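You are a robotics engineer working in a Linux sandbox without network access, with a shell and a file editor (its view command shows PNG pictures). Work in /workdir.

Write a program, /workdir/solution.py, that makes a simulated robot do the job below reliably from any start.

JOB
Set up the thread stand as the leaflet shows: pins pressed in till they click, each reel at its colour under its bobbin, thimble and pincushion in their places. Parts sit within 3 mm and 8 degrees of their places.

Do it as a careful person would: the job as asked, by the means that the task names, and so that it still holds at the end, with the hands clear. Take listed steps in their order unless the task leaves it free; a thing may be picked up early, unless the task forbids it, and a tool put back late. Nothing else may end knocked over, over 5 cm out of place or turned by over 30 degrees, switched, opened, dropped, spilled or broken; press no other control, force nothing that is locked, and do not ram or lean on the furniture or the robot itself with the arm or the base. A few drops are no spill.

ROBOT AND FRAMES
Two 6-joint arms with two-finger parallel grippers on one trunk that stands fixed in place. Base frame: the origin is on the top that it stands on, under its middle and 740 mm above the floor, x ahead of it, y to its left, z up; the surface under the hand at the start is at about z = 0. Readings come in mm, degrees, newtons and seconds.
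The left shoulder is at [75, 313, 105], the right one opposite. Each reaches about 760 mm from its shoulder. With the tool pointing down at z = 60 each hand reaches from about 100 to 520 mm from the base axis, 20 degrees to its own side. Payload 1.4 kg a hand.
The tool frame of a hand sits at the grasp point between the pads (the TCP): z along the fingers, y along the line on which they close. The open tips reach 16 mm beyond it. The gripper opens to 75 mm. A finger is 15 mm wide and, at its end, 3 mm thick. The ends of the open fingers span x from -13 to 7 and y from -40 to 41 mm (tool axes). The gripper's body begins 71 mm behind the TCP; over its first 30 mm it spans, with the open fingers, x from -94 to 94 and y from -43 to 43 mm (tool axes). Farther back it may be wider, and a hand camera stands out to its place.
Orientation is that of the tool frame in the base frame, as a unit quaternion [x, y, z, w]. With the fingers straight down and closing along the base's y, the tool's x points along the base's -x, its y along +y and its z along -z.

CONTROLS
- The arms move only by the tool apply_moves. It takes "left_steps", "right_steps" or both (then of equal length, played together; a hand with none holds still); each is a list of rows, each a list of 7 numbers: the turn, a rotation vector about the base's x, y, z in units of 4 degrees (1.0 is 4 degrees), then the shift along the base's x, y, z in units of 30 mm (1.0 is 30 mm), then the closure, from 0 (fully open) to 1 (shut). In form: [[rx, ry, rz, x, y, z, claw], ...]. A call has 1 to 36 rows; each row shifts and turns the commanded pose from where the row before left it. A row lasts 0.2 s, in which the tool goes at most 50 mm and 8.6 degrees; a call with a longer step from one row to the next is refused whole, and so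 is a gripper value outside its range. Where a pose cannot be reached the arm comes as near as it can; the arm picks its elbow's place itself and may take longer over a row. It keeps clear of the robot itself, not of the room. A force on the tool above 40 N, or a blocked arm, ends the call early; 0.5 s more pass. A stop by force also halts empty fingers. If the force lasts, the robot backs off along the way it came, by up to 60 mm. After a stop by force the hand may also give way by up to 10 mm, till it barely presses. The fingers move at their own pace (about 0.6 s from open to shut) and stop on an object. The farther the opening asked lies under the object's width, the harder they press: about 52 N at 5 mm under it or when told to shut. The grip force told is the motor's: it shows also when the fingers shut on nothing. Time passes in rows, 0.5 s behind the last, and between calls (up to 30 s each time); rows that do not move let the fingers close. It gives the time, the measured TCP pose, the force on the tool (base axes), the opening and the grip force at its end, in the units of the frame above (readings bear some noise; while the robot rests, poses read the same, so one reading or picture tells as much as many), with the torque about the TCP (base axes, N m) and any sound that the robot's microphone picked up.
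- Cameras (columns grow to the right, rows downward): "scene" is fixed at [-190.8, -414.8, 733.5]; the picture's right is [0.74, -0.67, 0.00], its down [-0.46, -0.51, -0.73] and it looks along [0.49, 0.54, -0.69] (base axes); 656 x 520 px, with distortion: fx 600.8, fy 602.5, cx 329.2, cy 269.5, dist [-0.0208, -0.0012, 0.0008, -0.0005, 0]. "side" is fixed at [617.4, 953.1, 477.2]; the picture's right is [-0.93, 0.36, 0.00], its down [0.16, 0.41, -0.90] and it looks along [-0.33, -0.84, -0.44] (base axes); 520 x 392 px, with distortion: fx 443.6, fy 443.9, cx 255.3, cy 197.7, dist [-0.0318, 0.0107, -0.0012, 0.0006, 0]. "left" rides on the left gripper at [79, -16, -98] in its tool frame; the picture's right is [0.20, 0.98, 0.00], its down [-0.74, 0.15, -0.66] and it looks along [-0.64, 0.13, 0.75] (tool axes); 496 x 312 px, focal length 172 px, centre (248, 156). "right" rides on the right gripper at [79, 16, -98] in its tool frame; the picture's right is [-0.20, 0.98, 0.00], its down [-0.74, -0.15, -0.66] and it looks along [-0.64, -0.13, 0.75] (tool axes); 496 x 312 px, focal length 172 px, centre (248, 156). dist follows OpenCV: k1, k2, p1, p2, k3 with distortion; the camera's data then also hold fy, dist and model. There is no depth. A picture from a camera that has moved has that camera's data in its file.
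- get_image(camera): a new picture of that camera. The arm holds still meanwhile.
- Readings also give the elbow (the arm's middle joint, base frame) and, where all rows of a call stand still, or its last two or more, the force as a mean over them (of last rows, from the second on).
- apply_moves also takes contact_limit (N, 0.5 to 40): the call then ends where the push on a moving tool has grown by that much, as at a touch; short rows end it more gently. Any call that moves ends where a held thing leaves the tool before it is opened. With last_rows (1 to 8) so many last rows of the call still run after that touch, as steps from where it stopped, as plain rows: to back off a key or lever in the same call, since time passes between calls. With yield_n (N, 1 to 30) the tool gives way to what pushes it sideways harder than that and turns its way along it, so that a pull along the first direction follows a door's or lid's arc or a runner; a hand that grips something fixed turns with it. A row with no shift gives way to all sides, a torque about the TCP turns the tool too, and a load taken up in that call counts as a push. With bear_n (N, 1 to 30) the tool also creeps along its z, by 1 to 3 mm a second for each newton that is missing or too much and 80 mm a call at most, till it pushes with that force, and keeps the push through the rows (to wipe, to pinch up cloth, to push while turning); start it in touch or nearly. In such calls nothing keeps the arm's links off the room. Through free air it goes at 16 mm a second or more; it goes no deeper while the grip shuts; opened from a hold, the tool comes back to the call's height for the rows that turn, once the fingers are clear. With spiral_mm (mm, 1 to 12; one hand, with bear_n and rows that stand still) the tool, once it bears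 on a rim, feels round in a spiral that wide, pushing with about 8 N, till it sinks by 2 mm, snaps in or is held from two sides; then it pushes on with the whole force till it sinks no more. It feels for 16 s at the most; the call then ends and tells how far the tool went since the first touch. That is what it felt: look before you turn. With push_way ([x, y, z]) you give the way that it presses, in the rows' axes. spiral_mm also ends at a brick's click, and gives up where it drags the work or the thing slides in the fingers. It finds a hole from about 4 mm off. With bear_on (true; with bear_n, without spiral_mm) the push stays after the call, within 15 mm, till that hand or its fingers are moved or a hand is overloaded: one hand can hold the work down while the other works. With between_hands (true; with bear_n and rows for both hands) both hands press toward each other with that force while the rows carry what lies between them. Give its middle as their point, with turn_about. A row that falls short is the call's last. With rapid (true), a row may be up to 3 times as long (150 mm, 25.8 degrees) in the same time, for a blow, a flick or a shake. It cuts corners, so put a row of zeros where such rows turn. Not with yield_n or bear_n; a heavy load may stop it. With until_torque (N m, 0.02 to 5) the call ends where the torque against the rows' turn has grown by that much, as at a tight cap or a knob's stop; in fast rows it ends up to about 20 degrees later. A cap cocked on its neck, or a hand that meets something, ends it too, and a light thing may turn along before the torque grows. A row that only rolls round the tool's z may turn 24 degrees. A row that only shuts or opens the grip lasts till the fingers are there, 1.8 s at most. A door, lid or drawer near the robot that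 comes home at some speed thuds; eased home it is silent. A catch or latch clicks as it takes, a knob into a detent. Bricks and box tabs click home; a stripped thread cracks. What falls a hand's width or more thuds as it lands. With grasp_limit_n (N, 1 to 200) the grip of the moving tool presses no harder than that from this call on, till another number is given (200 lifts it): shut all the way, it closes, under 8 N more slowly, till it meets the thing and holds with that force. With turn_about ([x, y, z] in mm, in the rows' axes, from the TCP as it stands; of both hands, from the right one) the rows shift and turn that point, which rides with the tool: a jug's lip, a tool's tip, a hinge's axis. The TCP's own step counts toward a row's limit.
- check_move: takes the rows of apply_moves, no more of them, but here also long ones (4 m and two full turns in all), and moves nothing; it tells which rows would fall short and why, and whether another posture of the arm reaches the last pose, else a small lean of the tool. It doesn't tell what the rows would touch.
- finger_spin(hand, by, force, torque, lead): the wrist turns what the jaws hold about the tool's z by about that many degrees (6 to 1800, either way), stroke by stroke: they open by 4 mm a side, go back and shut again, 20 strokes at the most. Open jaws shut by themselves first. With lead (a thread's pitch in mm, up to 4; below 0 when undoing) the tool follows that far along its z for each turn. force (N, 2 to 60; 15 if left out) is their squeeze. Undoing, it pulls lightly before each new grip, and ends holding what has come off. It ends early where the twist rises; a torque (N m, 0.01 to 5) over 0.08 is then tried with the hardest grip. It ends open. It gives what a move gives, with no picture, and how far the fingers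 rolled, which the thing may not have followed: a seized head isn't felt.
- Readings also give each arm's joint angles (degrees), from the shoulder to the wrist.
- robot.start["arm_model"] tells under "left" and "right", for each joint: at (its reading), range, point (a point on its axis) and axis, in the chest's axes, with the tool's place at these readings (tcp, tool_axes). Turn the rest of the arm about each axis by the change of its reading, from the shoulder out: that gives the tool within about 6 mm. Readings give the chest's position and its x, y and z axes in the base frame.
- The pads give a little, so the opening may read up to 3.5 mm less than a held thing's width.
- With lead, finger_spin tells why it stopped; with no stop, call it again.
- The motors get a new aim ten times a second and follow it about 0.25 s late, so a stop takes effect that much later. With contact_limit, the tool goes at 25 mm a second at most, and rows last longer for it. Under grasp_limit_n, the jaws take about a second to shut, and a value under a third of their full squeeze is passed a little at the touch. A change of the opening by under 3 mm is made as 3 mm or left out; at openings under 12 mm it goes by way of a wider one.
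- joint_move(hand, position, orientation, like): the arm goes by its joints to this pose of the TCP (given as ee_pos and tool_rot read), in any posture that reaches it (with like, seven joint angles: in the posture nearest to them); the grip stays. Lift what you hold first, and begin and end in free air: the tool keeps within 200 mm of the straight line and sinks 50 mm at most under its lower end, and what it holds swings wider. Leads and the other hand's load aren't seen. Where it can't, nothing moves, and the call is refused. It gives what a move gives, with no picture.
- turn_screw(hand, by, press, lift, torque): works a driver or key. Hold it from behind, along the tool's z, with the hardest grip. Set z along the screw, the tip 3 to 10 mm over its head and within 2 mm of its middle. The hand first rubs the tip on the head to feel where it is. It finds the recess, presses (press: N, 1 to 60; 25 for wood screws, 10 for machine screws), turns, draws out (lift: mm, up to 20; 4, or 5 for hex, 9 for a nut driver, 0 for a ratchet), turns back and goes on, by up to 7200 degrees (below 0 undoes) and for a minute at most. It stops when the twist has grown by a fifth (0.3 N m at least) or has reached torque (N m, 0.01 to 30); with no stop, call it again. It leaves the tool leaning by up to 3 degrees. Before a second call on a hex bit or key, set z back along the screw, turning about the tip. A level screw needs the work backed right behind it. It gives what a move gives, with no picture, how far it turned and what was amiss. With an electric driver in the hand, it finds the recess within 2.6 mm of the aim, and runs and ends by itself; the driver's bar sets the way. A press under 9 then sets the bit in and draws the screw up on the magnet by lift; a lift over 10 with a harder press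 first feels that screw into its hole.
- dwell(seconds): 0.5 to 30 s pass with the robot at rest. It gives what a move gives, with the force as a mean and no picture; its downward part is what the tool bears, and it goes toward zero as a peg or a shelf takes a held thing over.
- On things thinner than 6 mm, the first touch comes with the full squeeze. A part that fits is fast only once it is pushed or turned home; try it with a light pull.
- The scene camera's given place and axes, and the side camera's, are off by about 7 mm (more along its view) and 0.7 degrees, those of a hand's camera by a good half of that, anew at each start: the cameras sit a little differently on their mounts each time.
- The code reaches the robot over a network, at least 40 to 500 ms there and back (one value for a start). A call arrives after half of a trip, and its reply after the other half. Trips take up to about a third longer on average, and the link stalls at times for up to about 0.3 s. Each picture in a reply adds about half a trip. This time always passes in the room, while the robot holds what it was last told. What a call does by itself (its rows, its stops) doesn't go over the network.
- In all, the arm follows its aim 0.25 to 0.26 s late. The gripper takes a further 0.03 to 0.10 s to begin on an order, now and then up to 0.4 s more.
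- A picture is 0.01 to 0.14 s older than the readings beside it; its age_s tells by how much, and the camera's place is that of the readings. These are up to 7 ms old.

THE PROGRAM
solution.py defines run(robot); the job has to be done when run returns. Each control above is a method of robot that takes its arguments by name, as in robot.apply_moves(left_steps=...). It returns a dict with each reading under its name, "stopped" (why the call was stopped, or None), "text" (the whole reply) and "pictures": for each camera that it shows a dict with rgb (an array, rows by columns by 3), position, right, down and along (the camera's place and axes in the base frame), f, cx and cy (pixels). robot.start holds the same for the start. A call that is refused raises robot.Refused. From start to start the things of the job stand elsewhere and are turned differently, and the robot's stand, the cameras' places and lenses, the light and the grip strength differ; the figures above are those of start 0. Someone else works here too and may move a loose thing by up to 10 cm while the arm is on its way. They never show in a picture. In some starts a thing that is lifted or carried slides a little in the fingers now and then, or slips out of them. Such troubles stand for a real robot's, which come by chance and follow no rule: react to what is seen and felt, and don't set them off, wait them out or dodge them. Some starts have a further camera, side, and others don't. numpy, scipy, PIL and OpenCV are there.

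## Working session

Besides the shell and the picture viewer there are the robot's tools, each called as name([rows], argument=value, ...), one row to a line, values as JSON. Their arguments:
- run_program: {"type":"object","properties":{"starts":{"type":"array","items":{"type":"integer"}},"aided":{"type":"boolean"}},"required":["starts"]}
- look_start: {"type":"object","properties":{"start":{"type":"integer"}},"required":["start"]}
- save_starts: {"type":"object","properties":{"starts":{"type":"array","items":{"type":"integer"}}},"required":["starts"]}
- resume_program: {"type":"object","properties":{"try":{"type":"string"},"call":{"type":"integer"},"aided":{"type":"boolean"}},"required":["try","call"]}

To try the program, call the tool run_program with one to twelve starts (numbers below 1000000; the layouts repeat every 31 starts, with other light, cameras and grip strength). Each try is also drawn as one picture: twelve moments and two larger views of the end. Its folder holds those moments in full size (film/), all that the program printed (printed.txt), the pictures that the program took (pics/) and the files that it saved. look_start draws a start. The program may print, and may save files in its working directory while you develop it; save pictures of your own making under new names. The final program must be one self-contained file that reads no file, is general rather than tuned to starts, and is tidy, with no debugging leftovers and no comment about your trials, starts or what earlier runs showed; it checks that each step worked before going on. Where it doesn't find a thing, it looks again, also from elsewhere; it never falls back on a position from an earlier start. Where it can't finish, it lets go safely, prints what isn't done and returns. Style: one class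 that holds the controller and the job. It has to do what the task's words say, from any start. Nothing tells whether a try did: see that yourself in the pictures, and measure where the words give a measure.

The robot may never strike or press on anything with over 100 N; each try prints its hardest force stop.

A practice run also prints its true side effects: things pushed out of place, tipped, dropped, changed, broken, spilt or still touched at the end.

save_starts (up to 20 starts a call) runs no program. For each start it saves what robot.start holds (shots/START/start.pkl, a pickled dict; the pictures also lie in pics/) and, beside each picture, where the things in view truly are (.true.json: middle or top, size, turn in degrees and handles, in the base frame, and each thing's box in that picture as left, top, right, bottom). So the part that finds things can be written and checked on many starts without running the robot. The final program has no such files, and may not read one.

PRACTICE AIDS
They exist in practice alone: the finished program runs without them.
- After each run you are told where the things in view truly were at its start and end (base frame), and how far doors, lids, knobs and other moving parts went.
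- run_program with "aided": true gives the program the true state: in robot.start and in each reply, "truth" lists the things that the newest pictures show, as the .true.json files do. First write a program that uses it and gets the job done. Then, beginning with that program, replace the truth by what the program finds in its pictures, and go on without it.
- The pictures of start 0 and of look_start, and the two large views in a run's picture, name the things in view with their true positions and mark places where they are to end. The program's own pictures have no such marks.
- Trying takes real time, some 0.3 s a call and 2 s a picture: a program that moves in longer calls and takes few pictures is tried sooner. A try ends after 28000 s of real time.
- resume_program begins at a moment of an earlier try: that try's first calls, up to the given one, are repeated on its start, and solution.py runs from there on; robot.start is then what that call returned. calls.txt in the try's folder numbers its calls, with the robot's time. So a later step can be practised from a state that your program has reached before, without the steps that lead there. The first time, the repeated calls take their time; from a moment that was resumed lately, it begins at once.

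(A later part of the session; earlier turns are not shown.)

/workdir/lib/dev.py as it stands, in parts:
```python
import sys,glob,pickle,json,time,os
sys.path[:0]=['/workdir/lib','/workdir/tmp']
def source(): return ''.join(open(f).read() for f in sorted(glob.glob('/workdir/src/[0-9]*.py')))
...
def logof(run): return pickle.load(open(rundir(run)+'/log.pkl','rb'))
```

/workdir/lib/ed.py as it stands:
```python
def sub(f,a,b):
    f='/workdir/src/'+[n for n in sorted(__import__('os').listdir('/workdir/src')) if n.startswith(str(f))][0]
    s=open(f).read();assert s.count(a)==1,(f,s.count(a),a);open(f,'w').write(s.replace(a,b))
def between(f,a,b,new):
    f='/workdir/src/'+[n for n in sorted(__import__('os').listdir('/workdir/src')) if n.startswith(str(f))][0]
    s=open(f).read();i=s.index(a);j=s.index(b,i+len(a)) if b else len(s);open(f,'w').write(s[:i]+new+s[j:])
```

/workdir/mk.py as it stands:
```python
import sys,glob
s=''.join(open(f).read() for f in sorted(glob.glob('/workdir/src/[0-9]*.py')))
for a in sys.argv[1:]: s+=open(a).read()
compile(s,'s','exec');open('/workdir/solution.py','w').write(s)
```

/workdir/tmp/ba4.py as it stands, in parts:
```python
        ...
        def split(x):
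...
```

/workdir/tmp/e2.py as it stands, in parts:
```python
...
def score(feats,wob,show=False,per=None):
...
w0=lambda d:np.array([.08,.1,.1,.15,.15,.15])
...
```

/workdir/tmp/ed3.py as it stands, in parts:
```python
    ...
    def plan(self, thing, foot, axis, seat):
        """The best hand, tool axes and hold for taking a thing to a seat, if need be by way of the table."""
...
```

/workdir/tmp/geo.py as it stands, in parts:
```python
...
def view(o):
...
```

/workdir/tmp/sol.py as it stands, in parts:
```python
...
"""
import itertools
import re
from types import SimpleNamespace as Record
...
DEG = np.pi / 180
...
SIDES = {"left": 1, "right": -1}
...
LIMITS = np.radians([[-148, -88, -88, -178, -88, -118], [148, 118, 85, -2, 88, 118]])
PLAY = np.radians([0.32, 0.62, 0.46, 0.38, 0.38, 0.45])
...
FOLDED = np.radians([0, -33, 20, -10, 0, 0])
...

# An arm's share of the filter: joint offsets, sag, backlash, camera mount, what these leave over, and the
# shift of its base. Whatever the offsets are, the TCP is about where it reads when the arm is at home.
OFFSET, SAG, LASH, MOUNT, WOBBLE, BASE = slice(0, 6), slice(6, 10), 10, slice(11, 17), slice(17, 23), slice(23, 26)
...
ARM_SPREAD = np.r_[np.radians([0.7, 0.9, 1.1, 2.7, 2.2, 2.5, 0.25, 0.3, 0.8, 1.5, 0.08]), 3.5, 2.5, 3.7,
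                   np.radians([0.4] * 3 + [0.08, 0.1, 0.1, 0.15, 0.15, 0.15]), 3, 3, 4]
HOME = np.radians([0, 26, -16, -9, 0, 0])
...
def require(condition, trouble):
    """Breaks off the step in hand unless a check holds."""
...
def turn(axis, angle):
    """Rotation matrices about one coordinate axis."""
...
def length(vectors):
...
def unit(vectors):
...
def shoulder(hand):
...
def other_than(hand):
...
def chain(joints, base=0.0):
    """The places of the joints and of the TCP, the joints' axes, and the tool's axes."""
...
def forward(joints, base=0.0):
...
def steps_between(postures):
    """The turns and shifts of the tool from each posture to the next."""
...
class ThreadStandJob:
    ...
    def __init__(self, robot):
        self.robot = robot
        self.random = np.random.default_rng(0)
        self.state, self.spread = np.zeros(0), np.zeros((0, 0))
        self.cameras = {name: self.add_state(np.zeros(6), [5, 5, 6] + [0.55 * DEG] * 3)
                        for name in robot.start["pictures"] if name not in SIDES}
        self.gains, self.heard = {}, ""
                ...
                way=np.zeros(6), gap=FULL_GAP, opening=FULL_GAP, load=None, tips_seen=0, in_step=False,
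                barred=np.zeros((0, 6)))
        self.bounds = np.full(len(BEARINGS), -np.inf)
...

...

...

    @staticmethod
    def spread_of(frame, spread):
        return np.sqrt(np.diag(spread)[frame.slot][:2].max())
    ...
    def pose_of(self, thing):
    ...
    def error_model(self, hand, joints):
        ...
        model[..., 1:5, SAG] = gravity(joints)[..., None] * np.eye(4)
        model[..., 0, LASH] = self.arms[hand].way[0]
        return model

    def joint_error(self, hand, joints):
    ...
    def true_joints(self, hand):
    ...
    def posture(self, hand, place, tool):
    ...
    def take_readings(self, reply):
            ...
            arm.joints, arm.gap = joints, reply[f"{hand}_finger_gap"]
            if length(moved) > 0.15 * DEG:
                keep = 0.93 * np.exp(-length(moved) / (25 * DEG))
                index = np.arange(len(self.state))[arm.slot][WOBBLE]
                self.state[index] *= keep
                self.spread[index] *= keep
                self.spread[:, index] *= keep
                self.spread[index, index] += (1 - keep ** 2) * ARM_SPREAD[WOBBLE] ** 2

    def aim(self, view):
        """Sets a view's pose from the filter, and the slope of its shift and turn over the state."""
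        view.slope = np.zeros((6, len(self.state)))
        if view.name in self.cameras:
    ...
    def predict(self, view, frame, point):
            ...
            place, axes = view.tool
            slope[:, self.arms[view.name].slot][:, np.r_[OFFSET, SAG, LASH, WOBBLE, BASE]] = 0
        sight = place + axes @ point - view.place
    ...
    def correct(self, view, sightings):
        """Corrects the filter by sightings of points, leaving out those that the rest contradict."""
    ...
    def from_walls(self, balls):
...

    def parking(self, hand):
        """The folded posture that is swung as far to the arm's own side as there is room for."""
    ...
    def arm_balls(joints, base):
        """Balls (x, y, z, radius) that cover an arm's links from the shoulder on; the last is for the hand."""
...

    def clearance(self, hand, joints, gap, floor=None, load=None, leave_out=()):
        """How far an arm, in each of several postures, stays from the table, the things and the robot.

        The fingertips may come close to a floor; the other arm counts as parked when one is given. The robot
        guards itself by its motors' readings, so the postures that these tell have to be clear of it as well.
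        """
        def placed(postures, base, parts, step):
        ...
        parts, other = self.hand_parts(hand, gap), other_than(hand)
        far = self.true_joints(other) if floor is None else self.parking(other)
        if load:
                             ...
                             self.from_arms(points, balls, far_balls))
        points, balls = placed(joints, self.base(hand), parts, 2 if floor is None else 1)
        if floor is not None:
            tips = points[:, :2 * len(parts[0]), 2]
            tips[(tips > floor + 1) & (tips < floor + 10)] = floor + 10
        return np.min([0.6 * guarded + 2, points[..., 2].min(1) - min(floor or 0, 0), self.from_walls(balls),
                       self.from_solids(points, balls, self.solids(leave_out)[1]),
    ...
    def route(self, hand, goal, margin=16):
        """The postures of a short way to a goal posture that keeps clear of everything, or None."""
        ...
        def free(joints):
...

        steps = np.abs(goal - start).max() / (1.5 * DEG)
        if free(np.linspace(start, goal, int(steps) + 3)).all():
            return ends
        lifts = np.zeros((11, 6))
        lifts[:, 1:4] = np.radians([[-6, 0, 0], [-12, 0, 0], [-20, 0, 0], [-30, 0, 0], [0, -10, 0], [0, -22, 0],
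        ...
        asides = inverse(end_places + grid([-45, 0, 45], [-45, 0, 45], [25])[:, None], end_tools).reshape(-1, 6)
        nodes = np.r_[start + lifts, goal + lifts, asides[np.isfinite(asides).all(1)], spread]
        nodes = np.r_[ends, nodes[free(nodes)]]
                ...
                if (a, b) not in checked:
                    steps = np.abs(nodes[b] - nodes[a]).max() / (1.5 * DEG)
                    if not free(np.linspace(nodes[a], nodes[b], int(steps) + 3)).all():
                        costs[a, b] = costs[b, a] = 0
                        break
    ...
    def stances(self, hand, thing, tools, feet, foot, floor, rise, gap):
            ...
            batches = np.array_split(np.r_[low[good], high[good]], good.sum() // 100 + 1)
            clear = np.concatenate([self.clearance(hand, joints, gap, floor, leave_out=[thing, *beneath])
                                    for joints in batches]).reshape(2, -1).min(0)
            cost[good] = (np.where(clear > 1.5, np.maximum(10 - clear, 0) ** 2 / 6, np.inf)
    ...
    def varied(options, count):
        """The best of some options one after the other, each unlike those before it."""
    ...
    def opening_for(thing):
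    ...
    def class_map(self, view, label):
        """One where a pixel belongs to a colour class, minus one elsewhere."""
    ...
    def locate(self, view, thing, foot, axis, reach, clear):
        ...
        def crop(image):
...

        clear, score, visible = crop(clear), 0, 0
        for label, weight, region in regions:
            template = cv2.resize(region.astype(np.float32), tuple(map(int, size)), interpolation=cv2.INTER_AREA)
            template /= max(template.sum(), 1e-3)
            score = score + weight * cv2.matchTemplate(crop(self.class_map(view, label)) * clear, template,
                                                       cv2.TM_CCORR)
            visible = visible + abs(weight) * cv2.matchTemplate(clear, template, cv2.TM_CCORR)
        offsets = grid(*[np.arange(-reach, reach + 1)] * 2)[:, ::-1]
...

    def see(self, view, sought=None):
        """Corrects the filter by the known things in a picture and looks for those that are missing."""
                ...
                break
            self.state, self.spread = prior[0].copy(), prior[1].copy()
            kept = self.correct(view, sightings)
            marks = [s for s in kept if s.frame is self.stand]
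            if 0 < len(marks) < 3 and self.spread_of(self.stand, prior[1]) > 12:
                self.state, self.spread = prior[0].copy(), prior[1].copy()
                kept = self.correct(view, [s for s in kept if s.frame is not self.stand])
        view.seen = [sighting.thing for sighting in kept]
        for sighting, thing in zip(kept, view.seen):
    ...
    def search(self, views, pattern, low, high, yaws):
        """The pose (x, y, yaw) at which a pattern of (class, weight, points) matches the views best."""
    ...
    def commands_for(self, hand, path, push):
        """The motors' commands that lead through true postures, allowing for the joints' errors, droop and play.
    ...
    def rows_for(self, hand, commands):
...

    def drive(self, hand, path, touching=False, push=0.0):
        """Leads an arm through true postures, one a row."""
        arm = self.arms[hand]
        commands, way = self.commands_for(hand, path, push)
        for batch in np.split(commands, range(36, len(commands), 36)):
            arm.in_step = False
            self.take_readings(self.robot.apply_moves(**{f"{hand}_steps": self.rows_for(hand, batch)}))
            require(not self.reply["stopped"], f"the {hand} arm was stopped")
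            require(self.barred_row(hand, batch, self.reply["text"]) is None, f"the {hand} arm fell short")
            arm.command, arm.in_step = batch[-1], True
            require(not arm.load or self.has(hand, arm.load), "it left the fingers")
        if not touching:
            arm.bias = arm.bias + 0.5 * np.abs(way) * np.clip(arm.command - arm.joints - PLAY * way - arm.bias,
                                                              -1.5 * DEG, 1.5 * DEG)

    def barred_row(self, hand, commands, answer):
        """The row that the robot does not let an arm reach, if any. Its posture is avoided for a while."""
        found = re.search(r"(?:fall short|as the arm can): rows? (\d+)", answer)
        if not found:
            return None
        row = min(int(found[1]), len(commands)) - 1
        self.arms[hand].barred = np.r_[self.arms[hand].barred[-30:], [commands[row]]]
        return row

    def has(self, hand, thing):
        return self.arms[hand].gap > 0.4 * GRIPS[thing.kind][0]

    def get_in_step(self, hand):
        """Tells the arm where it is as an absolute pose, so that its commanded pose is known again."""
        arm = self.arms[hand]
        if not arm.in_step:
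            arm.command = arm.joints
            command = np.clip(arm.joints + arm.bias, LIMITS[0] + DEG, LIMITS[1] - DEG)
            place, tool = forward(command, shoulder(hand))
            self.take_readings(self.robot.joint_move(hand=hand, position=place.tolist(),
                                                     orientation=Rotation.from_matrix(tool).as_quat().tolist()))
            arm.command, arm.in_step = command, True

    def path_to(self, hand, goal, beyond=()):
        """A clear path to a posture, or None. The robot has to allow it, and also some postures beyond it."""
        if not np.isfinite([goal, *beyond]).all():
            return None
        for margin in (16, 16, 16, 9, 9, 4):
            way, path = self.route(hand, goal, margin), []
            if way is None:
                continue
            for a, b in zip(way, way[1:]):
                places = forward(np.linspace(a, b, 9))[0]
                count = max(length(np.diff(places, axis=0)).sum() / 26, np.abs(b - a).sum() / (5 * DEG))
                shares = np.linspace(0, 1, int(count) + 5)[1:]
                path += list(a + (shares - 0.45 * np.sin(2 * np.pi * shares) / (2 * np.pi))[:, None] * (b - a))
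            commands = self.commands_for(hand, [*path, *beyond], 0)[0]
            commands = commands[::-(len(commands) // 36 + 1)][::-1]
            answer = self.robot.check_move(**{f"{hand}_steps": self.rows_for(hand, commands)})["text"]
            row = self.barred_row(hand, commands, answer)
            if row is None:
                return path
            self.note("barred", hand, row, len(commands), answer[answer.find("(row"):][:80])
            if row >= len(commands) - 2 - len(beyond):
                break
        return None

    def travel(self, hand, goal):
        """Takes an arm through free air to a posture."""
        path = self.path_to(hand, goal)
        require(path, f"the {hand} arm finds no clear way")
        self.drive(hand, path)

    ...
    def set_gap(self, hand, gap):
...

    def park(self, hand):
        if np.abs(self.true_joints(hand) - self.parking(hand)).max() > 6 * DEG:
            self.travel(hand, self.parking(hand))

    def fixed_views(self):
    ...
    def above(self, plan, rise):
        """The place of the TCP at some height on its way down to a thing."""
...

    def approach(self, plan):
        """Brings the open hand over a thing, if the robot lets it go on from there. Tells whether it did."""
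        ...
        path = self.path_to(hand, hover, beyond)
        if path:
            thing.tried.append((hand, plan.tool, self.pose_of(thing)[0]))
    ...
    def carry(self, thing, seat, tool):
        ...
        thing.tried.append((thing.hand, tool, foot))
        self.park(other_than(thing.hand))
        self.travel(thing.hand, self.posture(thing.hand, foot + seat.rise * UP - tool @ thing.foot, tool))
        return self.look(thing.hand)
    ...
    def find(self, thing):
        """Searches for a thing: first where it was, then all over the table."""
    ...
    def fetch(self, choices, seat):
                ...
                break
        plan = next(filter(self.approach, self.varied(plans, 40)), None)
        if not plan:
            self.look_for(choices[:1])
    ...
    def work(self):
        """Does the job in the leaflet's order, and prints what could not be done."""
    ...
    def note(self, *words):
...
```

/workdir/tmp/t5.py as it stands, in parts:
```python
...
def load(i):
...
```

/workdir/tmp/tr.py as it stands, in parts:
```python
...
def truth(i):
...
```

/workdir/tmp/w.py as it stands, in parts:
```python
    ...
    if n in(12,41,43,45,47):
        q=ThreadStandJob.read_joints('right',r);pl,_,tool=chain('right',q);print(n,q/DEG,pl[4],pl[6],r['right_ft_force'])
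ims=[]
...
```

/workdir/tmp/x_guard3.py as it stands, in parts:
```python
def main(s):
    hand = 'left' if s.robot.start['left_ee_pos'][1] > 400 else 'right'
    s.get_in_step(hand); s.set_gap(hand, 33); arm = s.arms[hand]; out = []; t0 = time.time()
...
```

```bash
cd /workdir && python - <<'E'
import sys;sys.path[:0]=['/workdir/lib']
from dev import *
for run,ns in (('020_82',(569,570,571,572,573,574,575)),('020_87',(468,469,470,471,472,473,474,475))):
    log,_=logof(run)
    for n,name,k,r in log:
        if n in ns:
            t=r['text'];i=t.find('left_ee_pos')
            print(n,name,{a:(len(b) if 'steps' in a else b) for a,b in k.items()},r.get('left_ee_pos'),'|',t[:min(i if i>0 else 330,330)].replace('\n',' '))
E
```

```text
569 apply_moves {'left_steps': 8} [-27.3, 63.3, 43.3] | time_s: 1043.7 
570 apply_moves {'left_steps': 2} [-26.2, 61.7, 43.0] | time_s: 1044.7 
571 apply_moves {'left_steps': 2} [-26.9, 61.4, 43.0] | time_s: 1045.5 
573 check_move {'left_steps': 20} None | left hand would fall short: row 1, 2, 3, 19, 20 (row 1: the arm would meet the robot's body; short by 3.0 mm and 1.0 degrees; no clear posture reaches the last pose from here; it does with the tool turned by [-12.0, -9.0, 0.0] degrees about the base axes)
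574 check_move {'left_steps': 18} None | left hand would fall short: row 1, 2, 3, 4, 5, 18 (row 1: the arm would meet the robot's body; short by 11.0 mm and 1.0 degrees; no clear posture reaches the last pose from here; it does with the tool turned by [-12.0, -9.0, 0.0] degrees about the base axes)
575 check_move {'left_steps': 20} None | left hand would fall short: row 20 (row 20: the arm would meet the robot's body; short by 43.0 mm and 1.0 degrees; another posture of the arm reaches the last pose)
468 get_image {'camera': 'left'} None | taken
469 apply_moves {'left_steps': 8} [113.4, -177.6, 51.4] | time_s: 778.6 
470 apply_moves {'left_steps': 2} [115.2, -178.3, 47.9] | time_s: 779.6 
471 apply_moves {'left_steps': 2} [114.5, -179.4, 48.4] | time_s: 780.6 
472 get_image {'camera': 'left'} None | taken
473 apply_moves {'left_steps': 4} [115.9, -181.2, 42.1] | time_s: 781.9 
475 check_move {'left_steps': 32} None | left hand would fall short: row 1, 2, 32 (row 1: the arm would meet the robot's body; short by 9.0 mm and 1.0 degrees; no clear posture reaches the last pose from here; it does with the tool turned by [-28.0, 10.0, 5.0] degrees about the base axes)
```

```bash
cd /workdir && python - <<'E'
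import sys;sys.path[:0]=['/workdir/lib']
from dev import *
import re
for run,ns in (('020_82',(571,)),('020_87',(473,))):
    log,_=logof(run)
    for n,name,k,r in log:
        if n in ns:
            print(n,np.round(k['left_steps'],3)[:,:6].tolist(),[l for l in r['text'].split('\n') if not re.match('(right_|left_[efmgjt]|chest)',l)])
seen={}
for d in sorted(glob.glob('/workdir/runs/*/log.pkl')):
    try: log,_=pickle.load(open(d,'rb'))
    except Exception: continue
    for i,(n,name,k,r) in enumerate(log):
        if name=='apply_moves' and 'as the arm can' in r['text'] or r.get('stopped'):
            print(d[14:-8],n,name,str(r.get('stopped'))[:60],'|',re.sub(r'\s+',' ',' '.join(l for l in r['text'].split('\n') if not re.match('(right_|left_|chest|time_s)',l)))[:230])
E
grep -n 'fell short' -B3 -A3 runs/020_start87/notes.txt | grep -v barred | cut -c1-160 | head -20
```

```text
571 [[-0.171, 0.159, -0.28, -0.131, -0.002, 0.159], [0.0, 0.0, 0.0, 0.0, 0.0, 0.0]] ['time_s: 1045.5', "left hand out of reach, approached as far as the arm can: row 1 (row 1: the arm would meet the robot's body; short by 4.0 mm and 1.0 degrees)", "left joints allow a turn about the tool's z of: [0.0, 0.0]"]
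473 [[0.096, -0.083, -0.204, 0.011, 0.091, -0.26], [0.014, -0.013, -0.032, 0.004, -0.005, -0.13], [0.014, -0.013, -0.032, 0.004, -0.005, -0.13], [0.032, -0.164, 0.037, 0.069, 0.002, -0.132]] ['time_s: 781.9', "left hand out of reach, approached as far as the arm can: row 3 (row 3: the arm would meet the robot's body; short by 4.0 mm and 0.0 degrees)", "left joints allow a turn about the tool's z of: [60.0, 0.0]", 'stops so far: 1, the hardest at 40 N']
176-#463 placed pink reel True 0
177-#467 plan red bobbin 0.26 left [-0.09 -0.33 -0.94] [0. 0. 1.] [ 132.58 -161.5     0.  ] [0. 0. 1.]
178-#472 take 15.50 0 [ 0.59 -0.7  -0.03]
179:#473 TROUBLE the left arm fell short None snap
180-#474 MORE it found no way there; nothing moved
--
205:#500 TROUBLE the left arm fell short None snap
206-#501 MORE it found no way there; nothing movedTraceback (most recent call last):
  File "<stdin>", line 13, in <module>
ValueError: not enough values to unpack (expected 4, got 1)
```

```bash
cd /workdir && cp -r src src_bak4 && cat > solution.py <<'E'
import re, numpy as np
def brief(r): return re.sub(r'\s+',' ',' '.join(l for l in r['text'].split('\n') if not re.match('(right_|left_|chest|time_s)',l)))[:200]
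def run(robot):
    def mv(rows,tag):
        r=robot.apply_moves(right_steps=rows);print(tag,r['right_ee_pos'],brief(r));return r
    z=[[0]*7]
    r=mv([[0,0,0,-.5,0,0,0]]*6+z*2,'in');r=mv([[0,0,0,.5,0,0,0]]*2+z*2,'out ref');p0=np.array(r['right_ee_pos'])
    r=mv([[0,0,0,-.9,0,0,0]]*10,'hit')
    n=int(re.search(r'rows? (\d+)',r['text'])[1]);short=float(re.search(r'short by ([\d.]+)',r['text'])[1])
    print('check',robot.check_move(right_steps=z*2)['text'][:200])
    mv(z*2,'zero')
    r=mv([[0,0,0,.9,0,0,0]]*n+z*2,'back');print(n,short,np.array(r['right_ee_pos'])-p0)
E
```

```text
(no output)
```

run_program(starts=[0])

```text
start 0: the program ran to its end; ended at 10 s after 6 calls; force stops 0; side effects: none; picture: runs/021_start0/film.png
truly, at the start (base frame, mm): thread stand middle [313.0, 216.0, 24.0], turned 174.0 degrees; red cotton reel middle [500.0, 475.0, 21.0], turned 40.0 degrees; red wound bobbin middle [24.0, -76.0, 6.0], turned -153.0 degrees; yellow cotton reel middle [248.0, 429.0, 21.0], turned 73.0 degrees; yellow wound bobbin middle [266.0, -85.0, 6.0], turned -110.0 degrees; green cotton reel middle [377.0, 500.0, 21.0], turned 87.0 degrees; green wound bobbin middle [225.0, 85.0, 6.0], turned -89.0 degrees; blue cotton reel middle [322.0, 370.0, 21.0], turned 65.0 degrees; blue wound bobbin middle [242.0, -42.0, 6.0], turned -119.0 degrees; purple cotton reel middle [411.0, 427.0, 21.0], turned 94.0 degrees; purple wound bobbin middle [88.0, 87.0, 6.0], turned 45.0 degrees; pink cotton reel middle [345.0, 582.0, 21.0], turned -160.0 degrees; pink wound bobbin middle [311.0, 87.0, 6.0], turned -68.0 degrees; steel thimble middle [145.0, 373.0, 11.0], turned -79.0 degrees; red pincushion middle [249.0, 493.0, 19.0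], turned -66.0 degrees; brass reel pin middle [415.0, 26.0, 48.0], turned -106.0 degrees
truly, at the end (base frame, mm): thread stand middle [313.0, 216.0, 24.0], turned 174.0 degrees; red cotton reel middle [500.0, 475.0, 21.0], turned 40.0 degrees; red wound bobbin middle [24.0, -76.0, 6.0], turned -153.0 degrees; yellow cotton reel middle [248.0, 429.0, 21.0], turned 73.0 degrees; yellow wound bobbin middle [266.0, -85.0, 6.0], turned -110.0 degrees; green cotton reel middle [377.0, 500.0, 21.0], turned 87.0 degrees; green wound bobbin middle [225.0, 85.0, 6.0], turned -89.0 degrees; blue cotton reel middle [322.0, 370.0, 21.0], turned 65.0 degrees; blue wound bobbin middle [242.0, -42.0, 6.0], turned -119.0 degrees; purple cotton reel middle [411.0, 427.0, 21.0], turned 94.0 degrees; purple wound bobbin middle [88.0, 87.0, 6.0], turned 45.0 degrees; pink cotton reel middle [345.0, 582.0, 21.0], turned -160.0 degrees; pink wound bobbin middle [311.0, 87.0, 6.0], turned -68.0 degrees; steel thimble middle [145.0, 373.0, 11.0], turned -79.0 degrees; red pincushion middle [249.0, 493.0, 19.0], turned -66.0 degrees; brass reel pin middle [415.0, 26.0, 48.0], turned -106.0 degrees
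in [308.8, -295.5, 118.9] right joints allow a turn about the tool's z of: [120.0, -120.0]
out ref [336.9, -295.2, 118.3] right joints allow a turn about the tool's z of: [120.0, -120.0]
hit [132.7, -294.9, 120.7] right hand out of reach, approached as far as the arm can: row 8 (row 8: the arm would meet the robot's body; short by 9.0 mm and 0.0 degrees) right joints allow a turn about the tool's z of: [0.0, 0.
check every row is in reach
zero [132.7, -294.9, 120.7] right joints allow a turn about the tool's z of: [0.0, 0.0]
back [345.4, -293.2, 120.1] right joints allow a turn about the tool's z of: [120.0, -120.0]
8 9.0 [8.5 2.  1.8]
```

```bash
cd /workdir && python mk.py src/dev.py; grep -E 'press|dab|plan pin|stance|TROUBLE|seated' runs/020_start87/notes.txt | awk -F'[# ]' '$2<=290' | cut -c1-140 | tail -48; python - <<'E'
import sys;sys.path[:0]=['/workdir/lib']
from dev import *
import re
log,_=logof('020_87')
for n,name,k,r in log:
    if 247<=n<=251: print(n,name,r.get('left_ee_pos'),r.get('left_ft_force'),r.get('right_ee_pos'),r.get('right_ft_force'),r.get('stopped'),r.get('heard'),re.sub(r'\s+',' ',' '.join(l for l in r['text'].split('\n') if not re.match('(right.|left.|chest|time_s)',l)))[:250])
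E
```

```text
#89 plan pin 1 0.04 left [ 0.16 -0.21 -0.97] [0. 0. 1.] [388.53 -56.17   8.  ] [0. 0. 1.]
#101 stance 0.00 [-0.89  0.37 -0.28] [ 0.25 -0.12 -0.96]
#108 dab [-0.61 -0.53 10.9 ] [0.1, -0.2, 1.8]
#109 press 16 [-2.79  0.51  2.34] [0.5, -0.3, 11.7] 
#110 press 22 [-3.9   0.55 -3.69] [1.0, -0.8, 20.4] snap
#111 seated [-0.29 -0.41  1.08] [-0.89  0.37 -0.27] 149.83
#117 plan pin 2 0.36 left [ 0.26 -0.34 -0.91] [0. 0. 1.] [ 400.69 -105.5     8.  ] [0. 0. 1.]
#129 stance 0.00 [-0.83  0.35 -0.43] [ 0.4  -0.17 -0.9 ]
#142 dab [-0.59  0.16  9.87] [-0.8, 1.4, 3.6]
#143 press 16 [-5.03  0.11  2.14] [1.3, 0.8, 12.3] 
#144 press 22 [-7.06  0.17 -4.3 ] [0.5, -0.3, 18.7] snap
#145 seated [-0.46 -0.72  1.32] [-0.84  0.34 -0.43] 149.78
#152 plan pin 4 0.17 left [ 0.24 -0.24 -0.94] [0. 0. 1.] [437.19 -45.09   8.  ] [0. 0. 1.]
#164 stance 0.00 [-0.9   0.24 -0.36] [ 0.34 -0.11 -0.93]
#177 dab [ 2.16 -1.01 14.37] [-3.3, 1.0, 8.5]
#178 press 16 [-0.43  0.04 12.71] [-0.5, -1.0, 17.1] 
#185 dab [ 0.23  0.59 10.18] [-1.0, 0.8, 3.1]
#186 press 16 [-3.56  0.14  3.68] [1.3, -0.9, 12.1] 
#187 press 22 [-5.26  0.09 -1.9 ] [0.4, -0.3, 18.6] snap
#188 seated [ 0.28 -0.19  1.39] [-0.91  0.24 -0.34] 149.82
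#196 plan pin 3 0.42 right [ 0.39  0.16 -0.91] [0. 0. 1.] [ 411.95 -153.98    8.  ] [0. 0. 1.]
#210 stance 0.03 [-0.55 -0.71 -0.44] [ 0.25  0.36 -0.9 ]
#219 dab [-0.3   0.45 11.84] [1.1, 1.8, 0.3]
#220 press 16 [-3.13 -2.65 -0.44] [1.3, 1.6, 11.3] 
#221 press 22 [-4.47 -4.54 -7.86] [0.0, 0.1, 20.3] snap
#222 seated [-0.41  0.26 -0.37] [-0.55 -0.72 -0.43] 149.72
#228 plan pin 5 0.38 right [ 0.37  0.21 -0.91] [0. 0. 1.] [449.21 -93.34   8.  ] [0. 0. 1.]
#238 stance 0.03 [-0.46 -0.78 -0.42] [ 0.2   0.37 -0.91]
#247 dab [-0.09 -0.09 10.63] [1.8, 1.3, 1.8]
#248 press 16 [-2.97 -2.62  0.54] [-0.1, -0.1, 11.8] 
#249 TROUBLE the right arm was stopped stopped in row 6 (right hand): the force on the tool passed its limit at 40 N (the readings are from 
#251 stance 2.33 [-0.78 -0.45 -0.43] [ 0.37  0.21 -0.9 ]
#262 dab [-0.83  0.08 11.72] [1.0, 2.1, 0.9]
#263 press 16 [-4.37 -2.04  1.22] [-0.8, 0.5, 11.7] 
#264 press 22 [-6.46 -3.83 -6.04] [0.1, 1.1, 20.8] snap
#265 seated [-1.34  0.37  1.02] [-0.79 -0.44 -0.42] 147.28
#272 plan pin 6 0.37 right [ 0.39  0.16 -0.91] [0. 0. 1.] [ 460.98 -141.95    8.  ] [0. 0. 1.]
#285 stance 0.01 [-0.35 -0.83 -0.43] [ 0.15  0.4  -0.9 ]
247 apply_moves [110.5, 466.4, 210.6] [-0.5, 0.3, -0.4] [321.4, 139.4, 114.1] [1.8, 1.3, 1.8] None None 
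248 apply_moves [110.5, 466.4, 210.6] [0.2, -0.5, 0.3] [319.5, 138.3, 103.9] [-0.1, -0.1, 11.8] None None 
249 apply_moves [110.5, 466.3, 210.6] [1.0, 0.6, -0.3] [321.7, 140.2, 103.3] [0.4, 0.9, 1.1] stopped in row 6 (right hand): the force on the tool passed its limit at 40 N (the readings are from after the stop); the commanded pose is now the measured one snap heard: snap stops so far: 1, the hardest at 40 N stopped in row 6 (right hand): the force on the tool passed its limit at 40 N (the readings are from after the stop); the commanded pose is now the measured one
250 joint_move [110.5, 466.3, 210.6] [0.3, 0.4, -0.6] [322.0, 140.2, 103.4] [-1.4, -2.8, -3.8] None None stops so far: 1, the hardest at 40 N
251 apply_moves [110.5, 466.3, 210.6] [-0.2, 0.5, -0.3] [319.4, 139.7, 110.9] [0.0, 0.2, -8.1] None None stops so far: 1, the hardest at 40 N
```

```bash
cd /workdir && cat > tmp/e4.py <<'E'
import sys;sys.path[:0]=['/workdir/tmp']
from e2 import *
s,out=score(base,lambda d:w0(d)*2,False,True)
for run,d,w,c in out:
    q=d['joints']/DEG
    if abs(q[4])>22 or abs(q[0])>110:
        p=chain(d['joints']+w*DEG)[0][6]-chain(d['joints'])[0][6]
        print(run,d['n'],d['hand'][0],q.round(0),'dp',p.round(1),'w',w,len(d['S']))
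E
python tmp/e4.py | cut -c1-170 | head -40
```

```text
020_67 341 l [-27. -11.  23. -39. -23. -35.] dp [ 0.5 -0.7  0.1] w [-0.02  0.07 -0.01 -0.2  -0.1   0.06] 6
020_67 482 l [-144.  -15.   49.  -65.   40.   51.] dp [ 2.9  3.  -5.3] w [-0.13  0.45  0.44  0.4  -0.13 -0.58] 4
020_67 486 l [-144.   19.   12.  -22.   48.  105.] dp [0.6 0.4 0.6] w [ 0.01 -0.11  0.    0.23 -0.03  0.1 ] 3
020_67 489 l [-143.   22.    8.  -13.   46.  115.] dp [0.3 0.9 0.1] w [-0.03 -0.04  0.01  0.16 -0.12 -0.27] 5
020_67 491 l [-138.   21.   17.  -27.   47.  107.] dp [ 0.3  0.2 -0.8] w [ 0.    0.07  0.11 -0.07  0.01  0.13] 5
020_67 495 l [-144.   22.    8.  -13.   46.  115.] dp [0.1 0.7 1.1] w [-0.11 -0.14 -0.05  0.25  0.04 -0.09] 6
020_67 498 l [-137.   22.   16.  -27.   47.  106.] dp [ 0.4  0.3 -1.3] w [-0.02  0.17  0.14 -0.11  0.08  0.02] 6
020_67 502 l [-144.   22.    8.  -13.   46.  115.] dp [-1.  1.  0.] w [-0.19 -0.04 -0.   -0.05 -0.1  -0.41] 7
020_67 505 l [-137.   21.   16.  -27.   47.  107.] dp [ 0.3  0.7 -1.4] w [-0.    0.14  0.13 -0.05 -0.11  0.04] 6
020_67 509 l [-144.   22.    8.  -14.   46.  115.] dp [-0.9  0.9 -0.1] w [-0.16 -0.03  0.01 -0.06 -0.11 -0.35] 7
020_67 512 l [-138.   21.   16.  -27.   47.  107.] dp [ 0.5  0.4 -1.2] w [-0.05  0.16  0.16 -0.08  0.14  0.07] 6
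020_67 644 r [ 49. -17.  49. -22.  50.  98.] dp [0.3 0.2 0.1] w [-0.02 -0.01 -0.03 -0.04 -0.03  0.01] 1
020_67 649 r [ 60. -17.  58. -46.  50.  80.] dp [-0.3 -0.3 -0. ] w [ 0.01 -0.01  0.02  0.07  0.03 -0.02] 1
020_67 652 r [ 65. -15.  62. -56.  49.  75.] dp [-0.6 -0.6 -0.3] w [ 0.03  0.03  0.07  0.07  0.06 -0.02] 1
020_71 526 r [ 84.  14.  10. -11. -33.  72.] dp [ 0.3 -0.6 -1.4] w [-0.06  0.24  0.14 -0.01 -0.05 -0.09] 7
020_82 551 l [-133.  -24.   55.  -57.   46.   54.] dp [ 2.1  1.9 -3.4] w [-0.03  0.35  0.38  0.14  0.08 -0.33] 5
020_82 554 l [-133.  -20.   61.  -67.   46.   54.] dp [ 2.1  2.2 -3.1] w [-0.13  0.43  0.3   0.16  0.17 -0.54] 4
020_82 568 l [-141.  -21.   56.  -49.   35. -112.] dp [ 0.6  0.5 -0.6] w [ 0.01  0.02  0.06  0.13 -0.03  0.07] 1
```

```bash
cd /workdir && cat > tmp/p1.py <<'E'
from ed import *
sub(1,'''            if length(moved) > 0.15 * DEG:
                keep = 0.93 * np.exp(-length(moved) / (25 * DEG))
                index = np.arange(len(self.state))[arm.slot][WOBBLE]
                self.state[index] *= keep
                self.spread[index] *= keep
                self.spread[:, index] *= keep
                self.spread[index, index] += (1 - keep ** 2) * ARM_SPREAD[WOBBLE] ** 2
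''','''            if length(moved) > 0.15 * DEG:
                self.unsettle(hand, 0.93 * np.exp(-length(moved) / (25 * DEG)), 1 + (joints[4] / (32 * DEG)) ** 2)

    def unsettle(self, hand, keep, scale):
        """Keeps only a share of what is known of an arm's leftover errors; the rest is new, on some scale."""
        index = np.arange(len(self.state))[self.arms[hand].slot][WOBBLE]
        self.state[index] *= keep
        self.spread[index] *= keep
        self.spread[:, index] *= keep
        self.spread[index, index] += (1 - keep ** 2) * (scale * ARM_SPREAD[WOBBLE]) ** 2
''')
sub(3,'''            self.state, self.spread = prior[0].copy(), prior[1].copy()
            kept = self.correct(view, sightings)
            marks = [s for s in kept if s.frame is self.stand]
            if 0 < len(marks) < 3 and self.spread_of(self.stand, prior[1]) > 12:
                self.state, self.spread = prior[0].copy(), prior[1].copy()
                kept = self.correct(view, [s for s in kept if s.frame is not self.stand])
''','''            kept = self.reconcile(view, sightings, prior)
            if 0 < sum(s.frame is self.stand for s in kept) < 3 and self.spread_of(self.stand, prior[1]) > 12:
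                kept = self.reconcile(view, [s for s in kept if s.frame is not self.stand], prior)
''')
sub(3,'''    def see(self, view, sought=None):''','''    def reconcile(self, view, sightings, prior):
        """Corrects the filter from a prior. Where sightings disagree, the arm may be farther off than usual."""
        outcomes = []
        for unusual in (False, True)[:1 + (view.name in SIDES)]:
            self.state, self.spread = prior[0].copy(), prior[1].copy()
            if unusual:
                self.unsettle(view.name, 0.5, 4)
            outcomes.append((self.correct(view, sightings), self.state, self.spread))
            if len(outcomes[0][0]) == len(sightings):
                break
        kept, self.state, self.spread = max(outcomes, key=lambda outcome: len(outcome[0]))
        self.aim(view)
        return kept

    def see(self, view, sought=None):''')
sub(3,'''        clear, score, visible = crop(clear), 0, 0
''','''        glare = thing.kind == "bobbin" and not (thing.done or thing.hand) and axis @ unit(view.place - foot) > 0.95
        clear, score, visible = crop(clear), 0, 0
''')
sub(3,'''            score = score + weight * cv2.matchTemplate(crop(self.class_map(view, label)) * clear, template,
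                                                       cv2.TM_CCORR)
''','''            votes = np.maximum(*(crop(self.class_map(view, name)) for name in (label, "white" if glare else label)))
            score = score + weight * cv2.matchTemplate(votes * clear, template, cv2.TM_CCORR)
''')
E
PYTHONPATH=lib python tmp/p1.py; python tmp/d1.py 020_82 551,554,568 'green bobbin' | cut -c1-200; python tmp/d1.py 020_67 482 'red bobbin,mast' | cut -c1-220
```

```text
551 tool [-15.91  81.26  64.72] read [-25.89  70.65  68.9 ] joints [-133.49  -24.47   55.07  -57.41   46.22   53.57]
   green bobbin foot [-14.97  73.52   0.  ] reach 9.1 q 0.95 vis 1.00 match [-2.9  -1.7   7.29] fit (array([-1.83, -3.88,  6.03]), 0.91, array([-0.03,  0.06,  0.33,  0.72,  0.37])) sd 1.98
  -> [-14.58  83.82  59.15] cam [-72.05 189.97  63.  ] ['pink reel', 'green bobbin', 'blue bobbin', 'purple bobbin', 'pink bobbin']
554 tool [-16.82  79.57  32.42] read [-28.02  67.98  37.23] joints [-133.39  -20.3    60.55  -67.41   46.2    53.83]
   green bobbin foot [-15.11  73.43   0.  ] reach 8.1 q 0.91 vis 1.00 match [-0.44 -0.26  6.04] fit (array([ 1.  , -2.98,  5.28]), 0.78, array([-0.02,  0.06,  0.42,  0.88, -0.2 ])) sd 1.97
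  -> [-16.01  79.51  30.27] cam [-74.53 185.01  32.91] ['blue bobbin', 'purple bobbin', 'pink bobbin']
568 tool [-15.54  72.04  74.76] read [-28.92  61.64  79.99] joints [-140.87  -20.59   56.2   -48.58   35.03 -112.23]
   green bobbin foot [-15.02  73.45   0.  ] reach 6.0 q 0.92 vis 1.00 match [-0.71 -3.01  0.01] fit (array([-0.77, -2.6 ,  6.95]), 1.0, array([-0.14, -0.1 , -0.61,  0.03,  0.01])) sd 1.96
  -> [-14.48  73.51  73.36] cam [  0.2   70.53 193.02] ['green bobbin', 'blue bobbin', 'purple bobbin']
482 tool [-99.38  67.83  66.75] read [-118.8    70.03   67.37] joints [-144.07  -14.93   48.94  -65.01   40.24   50.97]
   red bobbin foot [-93.05  13.55   0.  ] reach 6.9 q 0.68 vis 1.00 match [-4.89 -1.31  8.15] fit (array([ -2.37, -12.96,   6.42]), 0.86, array([ 0.38, -0.13,  1.05,  0.26,  0.48])) sd 2.1
   the mast foot [0. 0. 0.] reach 8.4 q 0.62 vis 0.73 match [-7.68 -2.09  6.33] fit (array([-3.77, -4.64,  2.91]), 1.0, array([-0.51,  0.5 ,  0.35,  1.93,  0.87])) sd 0.5
  -> [-96.31  71.98  60.15] cam [-125.55  194.23   62.41] ['red bobbin', 'blue bobbin', 'pink bobbin', 'the mast']
```

```bash
cd /workdir && cat > tmp/p2.py <<'E'
from ed import *
between(0,"# An arm's share of the filter","HOME = ",'''# An arm's share of the filter: joint offsets, sag, backlash, camera mount, what these leave over, the shift of its
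# base, and errors that grow with the joints' angles. Whatever the offsets are, the TCP is about where it reads when
# the arm is at home.
OFFSET, SAG, LASH, MOUNT, WOBBLE = slice(0, 6), slice(6, 10), 10, slice(11, 17), slice(17, 23)
BASE, GAIN = slice(23, 26), slice(26, 30)
ARM_MEAN = np.r_[np.zeros(6), np.radians([0.0, 0.1, 0.5, 1.5, -0.15]), np.zeros(12), 2, 0, 3, np.zeros(4)]
ARM_SPREAD = np.r_[np.radians([0.7, 0.9, 1.1, 2.7, 2.2, 2.5, 0.25, 0.3, 0.8, 1.5, 0.08]), 3.5, 2.5, 3.7,
                   np.radians([0.4] * 3 + [0.08, 0.11, 0.11, 0.16, 0.16, 0.16]), 3, 3, 4,
                   np.radians([0.2, 0.35, 0.35, 0.35])]
''')
sub(1,'''        model[..., 0, LASH] = self.arms[hand].way[0]
''','''        model[..., 0, LASH] = self.arms[hand].way[0]
        model[..., :4, GAIN] = (joints - HOME)[..., :4, None] * np.eye(4)
''')
sub(1,"np.r_[OFFSET, SAG, LASH, WOBBLE, BASE]","np.r_[OFFSET, SAG, LASH, WOBBLE, BASE, GAIN]")
sub(1,"barred=np.zeros((0, 6)))","barred=np.zeros((0, 6)), trail=np.zeros((0, 6)))")
between(2,"    def parking(self, hand):","    @staticmethod\n    def arm_balls",'''    def parking(self, hand, work=(0, 0)):
        """The folded posture that is swung as far to the arm's own side as the walls and a place of work allow."""
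        postures = FOLDED + np.outer([75, 60, 45, 30, 15, 0], [SIDES[hand] * DEG, 0, 0, 0, 0, 0])
        balls = self.arm_balls(postures, shoulder(hand))[:, 2:]
        room = np.minimum((length(balls[..., :2] - work[:2]) - balls[..., 3]).min(1), 85)
        return postures[np.argmax(np.where(np.r_[self.from_walls(balls[:-1]) > 10, True], room, -np.inf))]

''')
sub(2,'''    def clearance(self, hand, joints, gap, floor=None, load=None, leave_out=()):
        """How far an arm, in each of several postures, stays from the table, the things and the robot.

        The fingertips may come close to a floor; the other arm counts as parked when one is given. The robot
        guards itself by its motors' readings, so the postures that these tell have to be clear of it as well.
        """''','''    def clearance(self, hand, joints, gap, work=None, load=None, leave_out=()):
        """How far an arm, in each of several postures, stays from the table, the things and the robot.

        At a place of work, the fingertips may come close to its floor and the other arm counts as parked. The robot
        guards itself by its motors' readings, so the postures that these tell have to be clear of it as well.
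        """''')
sub(2,"far = self.true_joints(other) if floor is None else self.parking(other)","far, floor = (self.true_joints(other), 0) if work is None else (self.parking(other, work), work[2])")
sub(2,"parts, 2 if floor is None else 1)\n        if floor is not None:","parts, 2 if work is None else 1)\n        if work is not None:")
sub(2,"min(floor or 0, 0)","min(floor, 0)")
sub(2,'''            clear = np.concatenate([self.clearance(hand, joints, gap, floor, leave_out=[thing, *beneath])
''','''            clear = np.concatenate([self.clearance(hand, joints, gap, np.r_[foot[:2], floor], None, [thing, *beneath])
''')
sub(2,'''        steps = np.abs(goal - start).max() / (1.5 * DEG)
        if free(np.linspace(start, goal, int(steps) + 3)).all():
            return ends
''','''        def passable(first, last):
            line = np.linspace(first, last, int(np.abs(last - first).max() / (1.5 * DEG)) + 3)
            return free(line[1::5]).all() and free(line).all()

        if passable(start, goal):
            return ends
''')
sub(2,"nodes = np.r_[start + lifts, goal + lifts, asides[np.isfinite(asides).all(1)], spread]","nodes = np.r_[start + lifts, goal + lifts, asides[np.isfinite(asides).all(1)], spread, arm.trail]")
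sub(2,'''                    steps = np.abs(nodes[b] - nodes[a]).max() / (1.5 * DEG)
                    if not free(np.linspace(nodes[a], nodes[b], int(steps) + 3)).all():
''','''                    if not passable(nodes[a], nodes[b]):
''')
between(4,"    def drive(self","    def has(self",'''    def drive(self, hand, path, touching=False, push=0.0):
        """Leads an arm through true postures, one a row."""
        arm = self.arms[hand]
        commands, way = self.commands_for(hand, path, push)
        for batch in np.split(commands, range(36, len(commands), 36)):
            self.take_readings(self.robot.apply_moves(**{f"{hand}_steps": self.rows_for(hand, batch)}))
            row = self.barred_row(hand, batch, self.reply["text"])
            if self.reply["stopped"]:
                arm.command, arm.in_step = arm.joints, False
            else:
                arm.command = batch[-1] if row is None else self.reached([arm.command, *batch][row:row + 2])
                arm.in_step &= row is None
            require(row is None, f"the {hand} arm fell short")
            require(not self.reply["stopped"] or np.any(push), f"the {hand} arm was stopped")
            require(not arm.load or self.has(hand, arm.load), "it left the fingers")
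        if not touching:
            arm.bias = arm.bias + 0.5 * np.abs(way) * np.clip(arm.command - arm.joints - PLAY * way - arm.bias,
                                                              -1.5 * DEG, 1.5 * DEG)

    def barred_row(self, hand, commands, answer):
        """The row that the robot does not let an arm reach, if any. Its posture is avoided for a while."""
        found = re.search(r"(?:fall short|as the arm can): rows? (\\d+)", answer)
        if not found:
            return None
        row = min(int(found[1]), len(commands)) - 1
        self.arms[hand].barred = np.r_[self.arms[hand].barred[-30:], [commands[row]]]
        return row

    def reached(self, ends):
        """The command at which the last call's row between two commands has fallen short."""
        found = re.search(r"short by ([\\d.]+) mm", self.reply["text"])
        left = float(found[1]) / max(length(steps_between(ends)[1][0]), 1) if found else 1
        return ends[1] + min(left, 1) * (ends[0] - ends[1])

''')
between(4,"    def get_in_step(self","    def travel(self",'''    def get_in_step(self, hand):
        """Tells the arm where it is as an absolute pose, if it is let, so that its commanded pose is known again."""
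        arm = self.arms[hand]
        if not arm.in_step:
            command = np.clip(arm.joints + arm.bias, LIMITS[0] + DEG, LIMITS[1] - DEG)
            place, tool = forward(command, shoulder(hand))
            with contextlib.suppress(self.robot.Refused):
                self.take_readings(self.robot.joint_move(hand=hand, position=place.tolist(),
                                                         orientation=Rotation.from_matrix(tool).as_quat().tolist()))
                arm.command, arm.in_step = command, True

    def path_to(self, hand, goal, beyond=()):
        """A clear path to a posture, or None. The robot has to allow it, and also some postures beyond it."""
        arm, margins = self.arms[hand], [16, 9, 4]
        self.get_in_step(hand)
        for _ in range(6 * np.isfinite([goal, *beyond]).all()):
            way, path = self.route(hand, goal, margins[0]), []
            if way is None:
                del margins[0]
                if not margins:
                    break
                continue
            for a, b in zip(way, way[1:]):
                places = forward(np.linspace(a, b, 9))[0]
                count = max(length(np.diff(places, axis=0)).sum() / 26, np.abs(b - a).sum() / (5 * DEG))
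                shares = np.linspace(0, 1, int(count) + 5)[1:]
                path += list(a + (shares - 0.45 * np.sin(2 * np.pi * shares) / (2 * np.pi))[:, None] * (b - a))
            commands = self.commands_for(hand, [*path, *beyond], 0)[0]
            last = len(commands) - len(beyond)
            commands = np.r_[commands[:last][::-(last // (36 - len(beyond)) + 1)][::-1], commands[last:]]
            answer = self.robot.check_move(**{f"{hand}_steps": self.rows_for(hand, commands)})["text"]
            row = self.barred_row(hand, commands, answer)
            if row is None:
                arm.trail = np.r_[arm.trail[-24:], way[:-1]]
                return path
            self.note("barred", hand, row, len(commands), answer[answer.find("(row"):][:80])
            if row >= len(commands) - 2 - len(beyond):
                break
        return None

''')
sub(0,"import itertools\n","import contextlib\nimport itertools\n")
sub(5,'''    def park(self, hand):
        if np.abs(self.true_joints(hand) - self.parking(hand)).max() > 6 * DEG:
            self.travel(hand, self.parking(hand))
''','''    def park(self, hand, work=(0, 0)):
        if np.abs(self.true_joints(hand) - self.parking(hand, work)).max() > 6 * DEG:
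            self.travel(hand, self.parking(hand, work))
''')
between(5,"    def approach(self, plan):","        if path:",'''    def approach(self, plan, slack):
        """Brings the open hand over a thing, if the robot lets it go on from there with some slack to all sides."""
        hand, thing = plan.hand, plan.thing
        self.park(other_than(hand), self.pose_of(thing)[0])
        if abs(self.arms[hand].gap - self.opening_for(thing)) > 3:
            self.set_gap(hand, self.opening_for(thing))
        lift = self.lift(thing, self.pose_of(thing)[1])
        places = [self.above(plan, lift), self.above(plan, lift / 2), self.above(plan, -2)]
        places += [self.above(plan, -2) + slack * turn(2, k * np.pi / 2)[:, 0] for k in range(4 * bool(slack))]
        hover, *beyond = self.posture(hand, np.array(places), plan.tool)
        path = self.path_to(hand, hover, beyond)
''')
sub(5,'''        self.park(other_than(thing.hand))
        self.travel(thing.hand, self.posture(thing.hand, foot + seat.rise''','''        self.park(other_than(thing.hand), foot)
        self.travel(thing.hand, self.posture(thing.hand, foot + seat.rise''')
sub(6,'''        plan = next(filter(self.approach, self.varied(plans, 40)), None)
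''','''        plan = next((plan for slack, count in ((4, 8), (0, 30)) for plan in self.varied(plans, count)
                     if self.approach(plan, slack)), None)
''')
E
PYTHONPATH=lib python tmp/p2.py; cat tmp/t5.py
```

```text
import sys;sys.path[:0]=['/workdir/lib']
from dev import *
def load(i):
    old=pickle.load(open(f'/workdir/tmp/world{i}.pkl','rb'));s=pickle.load(open(f'/workdir/shots/{i}/start.pkl','rb'))
    J=ThreadStandJob(Record(start=s));T={t['name']:t for t in truth(i)}
    for k in ('stand','holder','leaflet'): J.set_frame(getattr(J,k),old['state'][old[k].slot],[1,1,.01]);J.widen(J.frame_pose(getattr(J,k))[0],200)
    for t,o in zip(J.parts[6:],old['parts'][6:]):
        if tname(t) in T: J.set_frame(t.own,[*T[tname(t)]['centre'][:2],0],[1,1,.01])
        elif o.own.known: J.set_frame(t.own,old['state'][o.own.slot],[1,1,.01])
    for t in J.things:
        if t.frame.known: J.widen(J.middle_of(t),200)
    return J
if __name__=='__main__':
  for i in map(int,sys.argv[1:]):
    J=load(i);out='%d %d '%tuple(J.parking(h)[0]/DEG for h in SIDES);t0=time.time()
    jobs=[(t,J.seat_at([t],h)) for T in (J.pins,J.reels,J.bobbins) for t,h in zip(T,HOLES)]+[(J.cushion,J.seat_at([J.cushion],RECESS)),(J.thimble,J.seat_at([J.thimble],PEG))]
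    for n,(t,seat) in enumerate(jobs):
        if n%6==0: out+=' |'
        if not t.frame.known: out+=' ?'
        else:
            P=J.plans(t,*J.pose_of(t),seat);p=P and P[0]
            out+=' X' if not P else ' .' if p.cost<2 else ' %s%d%s:%d(%d)'%(p.hand[0],round(np.degrees(np.arctan2(-p.tool[2,0],-p.tool[2,2]))),'s'*bool(p.way[0]),p.cost,len(P))
        t.frame,t.foot,t.done=J.stand,seat.point,True
    print(i,out,'%d'%(time.time()-t0),flush=True)
```

```bash
cd /workdir && (python tmp/t5.py 17 20 25 > tmp/t5a.log 2>&1 & python tmp/t5.py 5 9 0 > tmp/t5b.log 2>&1; wait; cat tmp/t5a.log tmp/t5b.log); python - <<'E'
import sys;sys.path[:0]=['/workdir/lib']
from dev import *
for i in range(31):
    o=[]
    for t in truth(i):
        if any(k in t['name'] for k in ('bobbin','cotton','thimble','cushion')):
            p=np.array(t['centre'][:2])
            for nm,c in (('mast',(0,0)),('L',(60,300)),('R',(60,-300))):
                d=p-c
                if length(d)<(100 if nm=='mast' else 115): o.append('%s %s r%d b%d'%(t['name'].split()[-1],nm,length(d),np.degrees(np.arctan2(d[1]*(-1 if nm=='R' else 1),d[0]))))
    if o: print(i,sorted(set(o)))
E
```

```text
17 0 -75  | . . . . . . | . . . . . . | . . X . . . | l10:6(2170) . 39
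20 75 0  | . . . . . . | . . . . . . | ? . l45:4(94) . . . | l10:6(1637) l-25s:9(12) 42
25 75 0  | . . . . . . | . . . . . . | . . . . . . | l10:6(1638) r45:12(6) 34
5 59 0  | . . . . . . | . . l45:2(44) . . . | l40s:4(83) . . . . . | l10:6(1226) . 36
9 14 -75  | . . . . . . | . . . . . . | . . r-15s:14(3) . . . | l0:6(968) . 37
0 75 0  | . . . . . . | . . . . . . | . . . . . . | l10:6(1635) . 36
0 ['bobbin mast r79 b-72', 'thimble L r112 b40']
3 ['thimble L r96 b1']
5 ['bobbin L r93 b-35', 'bobbin mast r78 b-69', 'bobbin mast r95 b170']
6 ['bobbin R r101 b-41', 'bobbin mast r99 b-13']
7 ['bobbin mast r90 b-89']
8 ['bobbin R r95 b-48']
9 ['bobbin R r85 b-53', 'thimble mast r94 b44']
10 ['bobbin R r112 b19']
11 ['bobbin mast r75 b20']
12 ['bobbin R r93 b21']
13 ['bobbin R r113 b-42', 'bobbin mast r88 b-9', 'reel L r90 b-18']
14 ['bobbin mast r95 b-33', 'thimble L r88 b-19']
15 ['bobbin R r98 b16']
16 ['pincushion L r100 b-6']
17 ['bobbin R r80 b53']
18 ['thimble L r111 b16']
20 ['bobbin mast r73 b102', 'thimble L r89 b46']
21 ['thimble L r93 b34']
22 ['bobbin mast r93 b-26']
25 ['thimble L r80 b-33']
27 ['bobbin mast r82 b41']
28 ['thimble L r107 b-34']
29 ['reel L r107 b-22', 'thimble mast r96 b-10']
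30 ['pincushion L r102 b-18']
```

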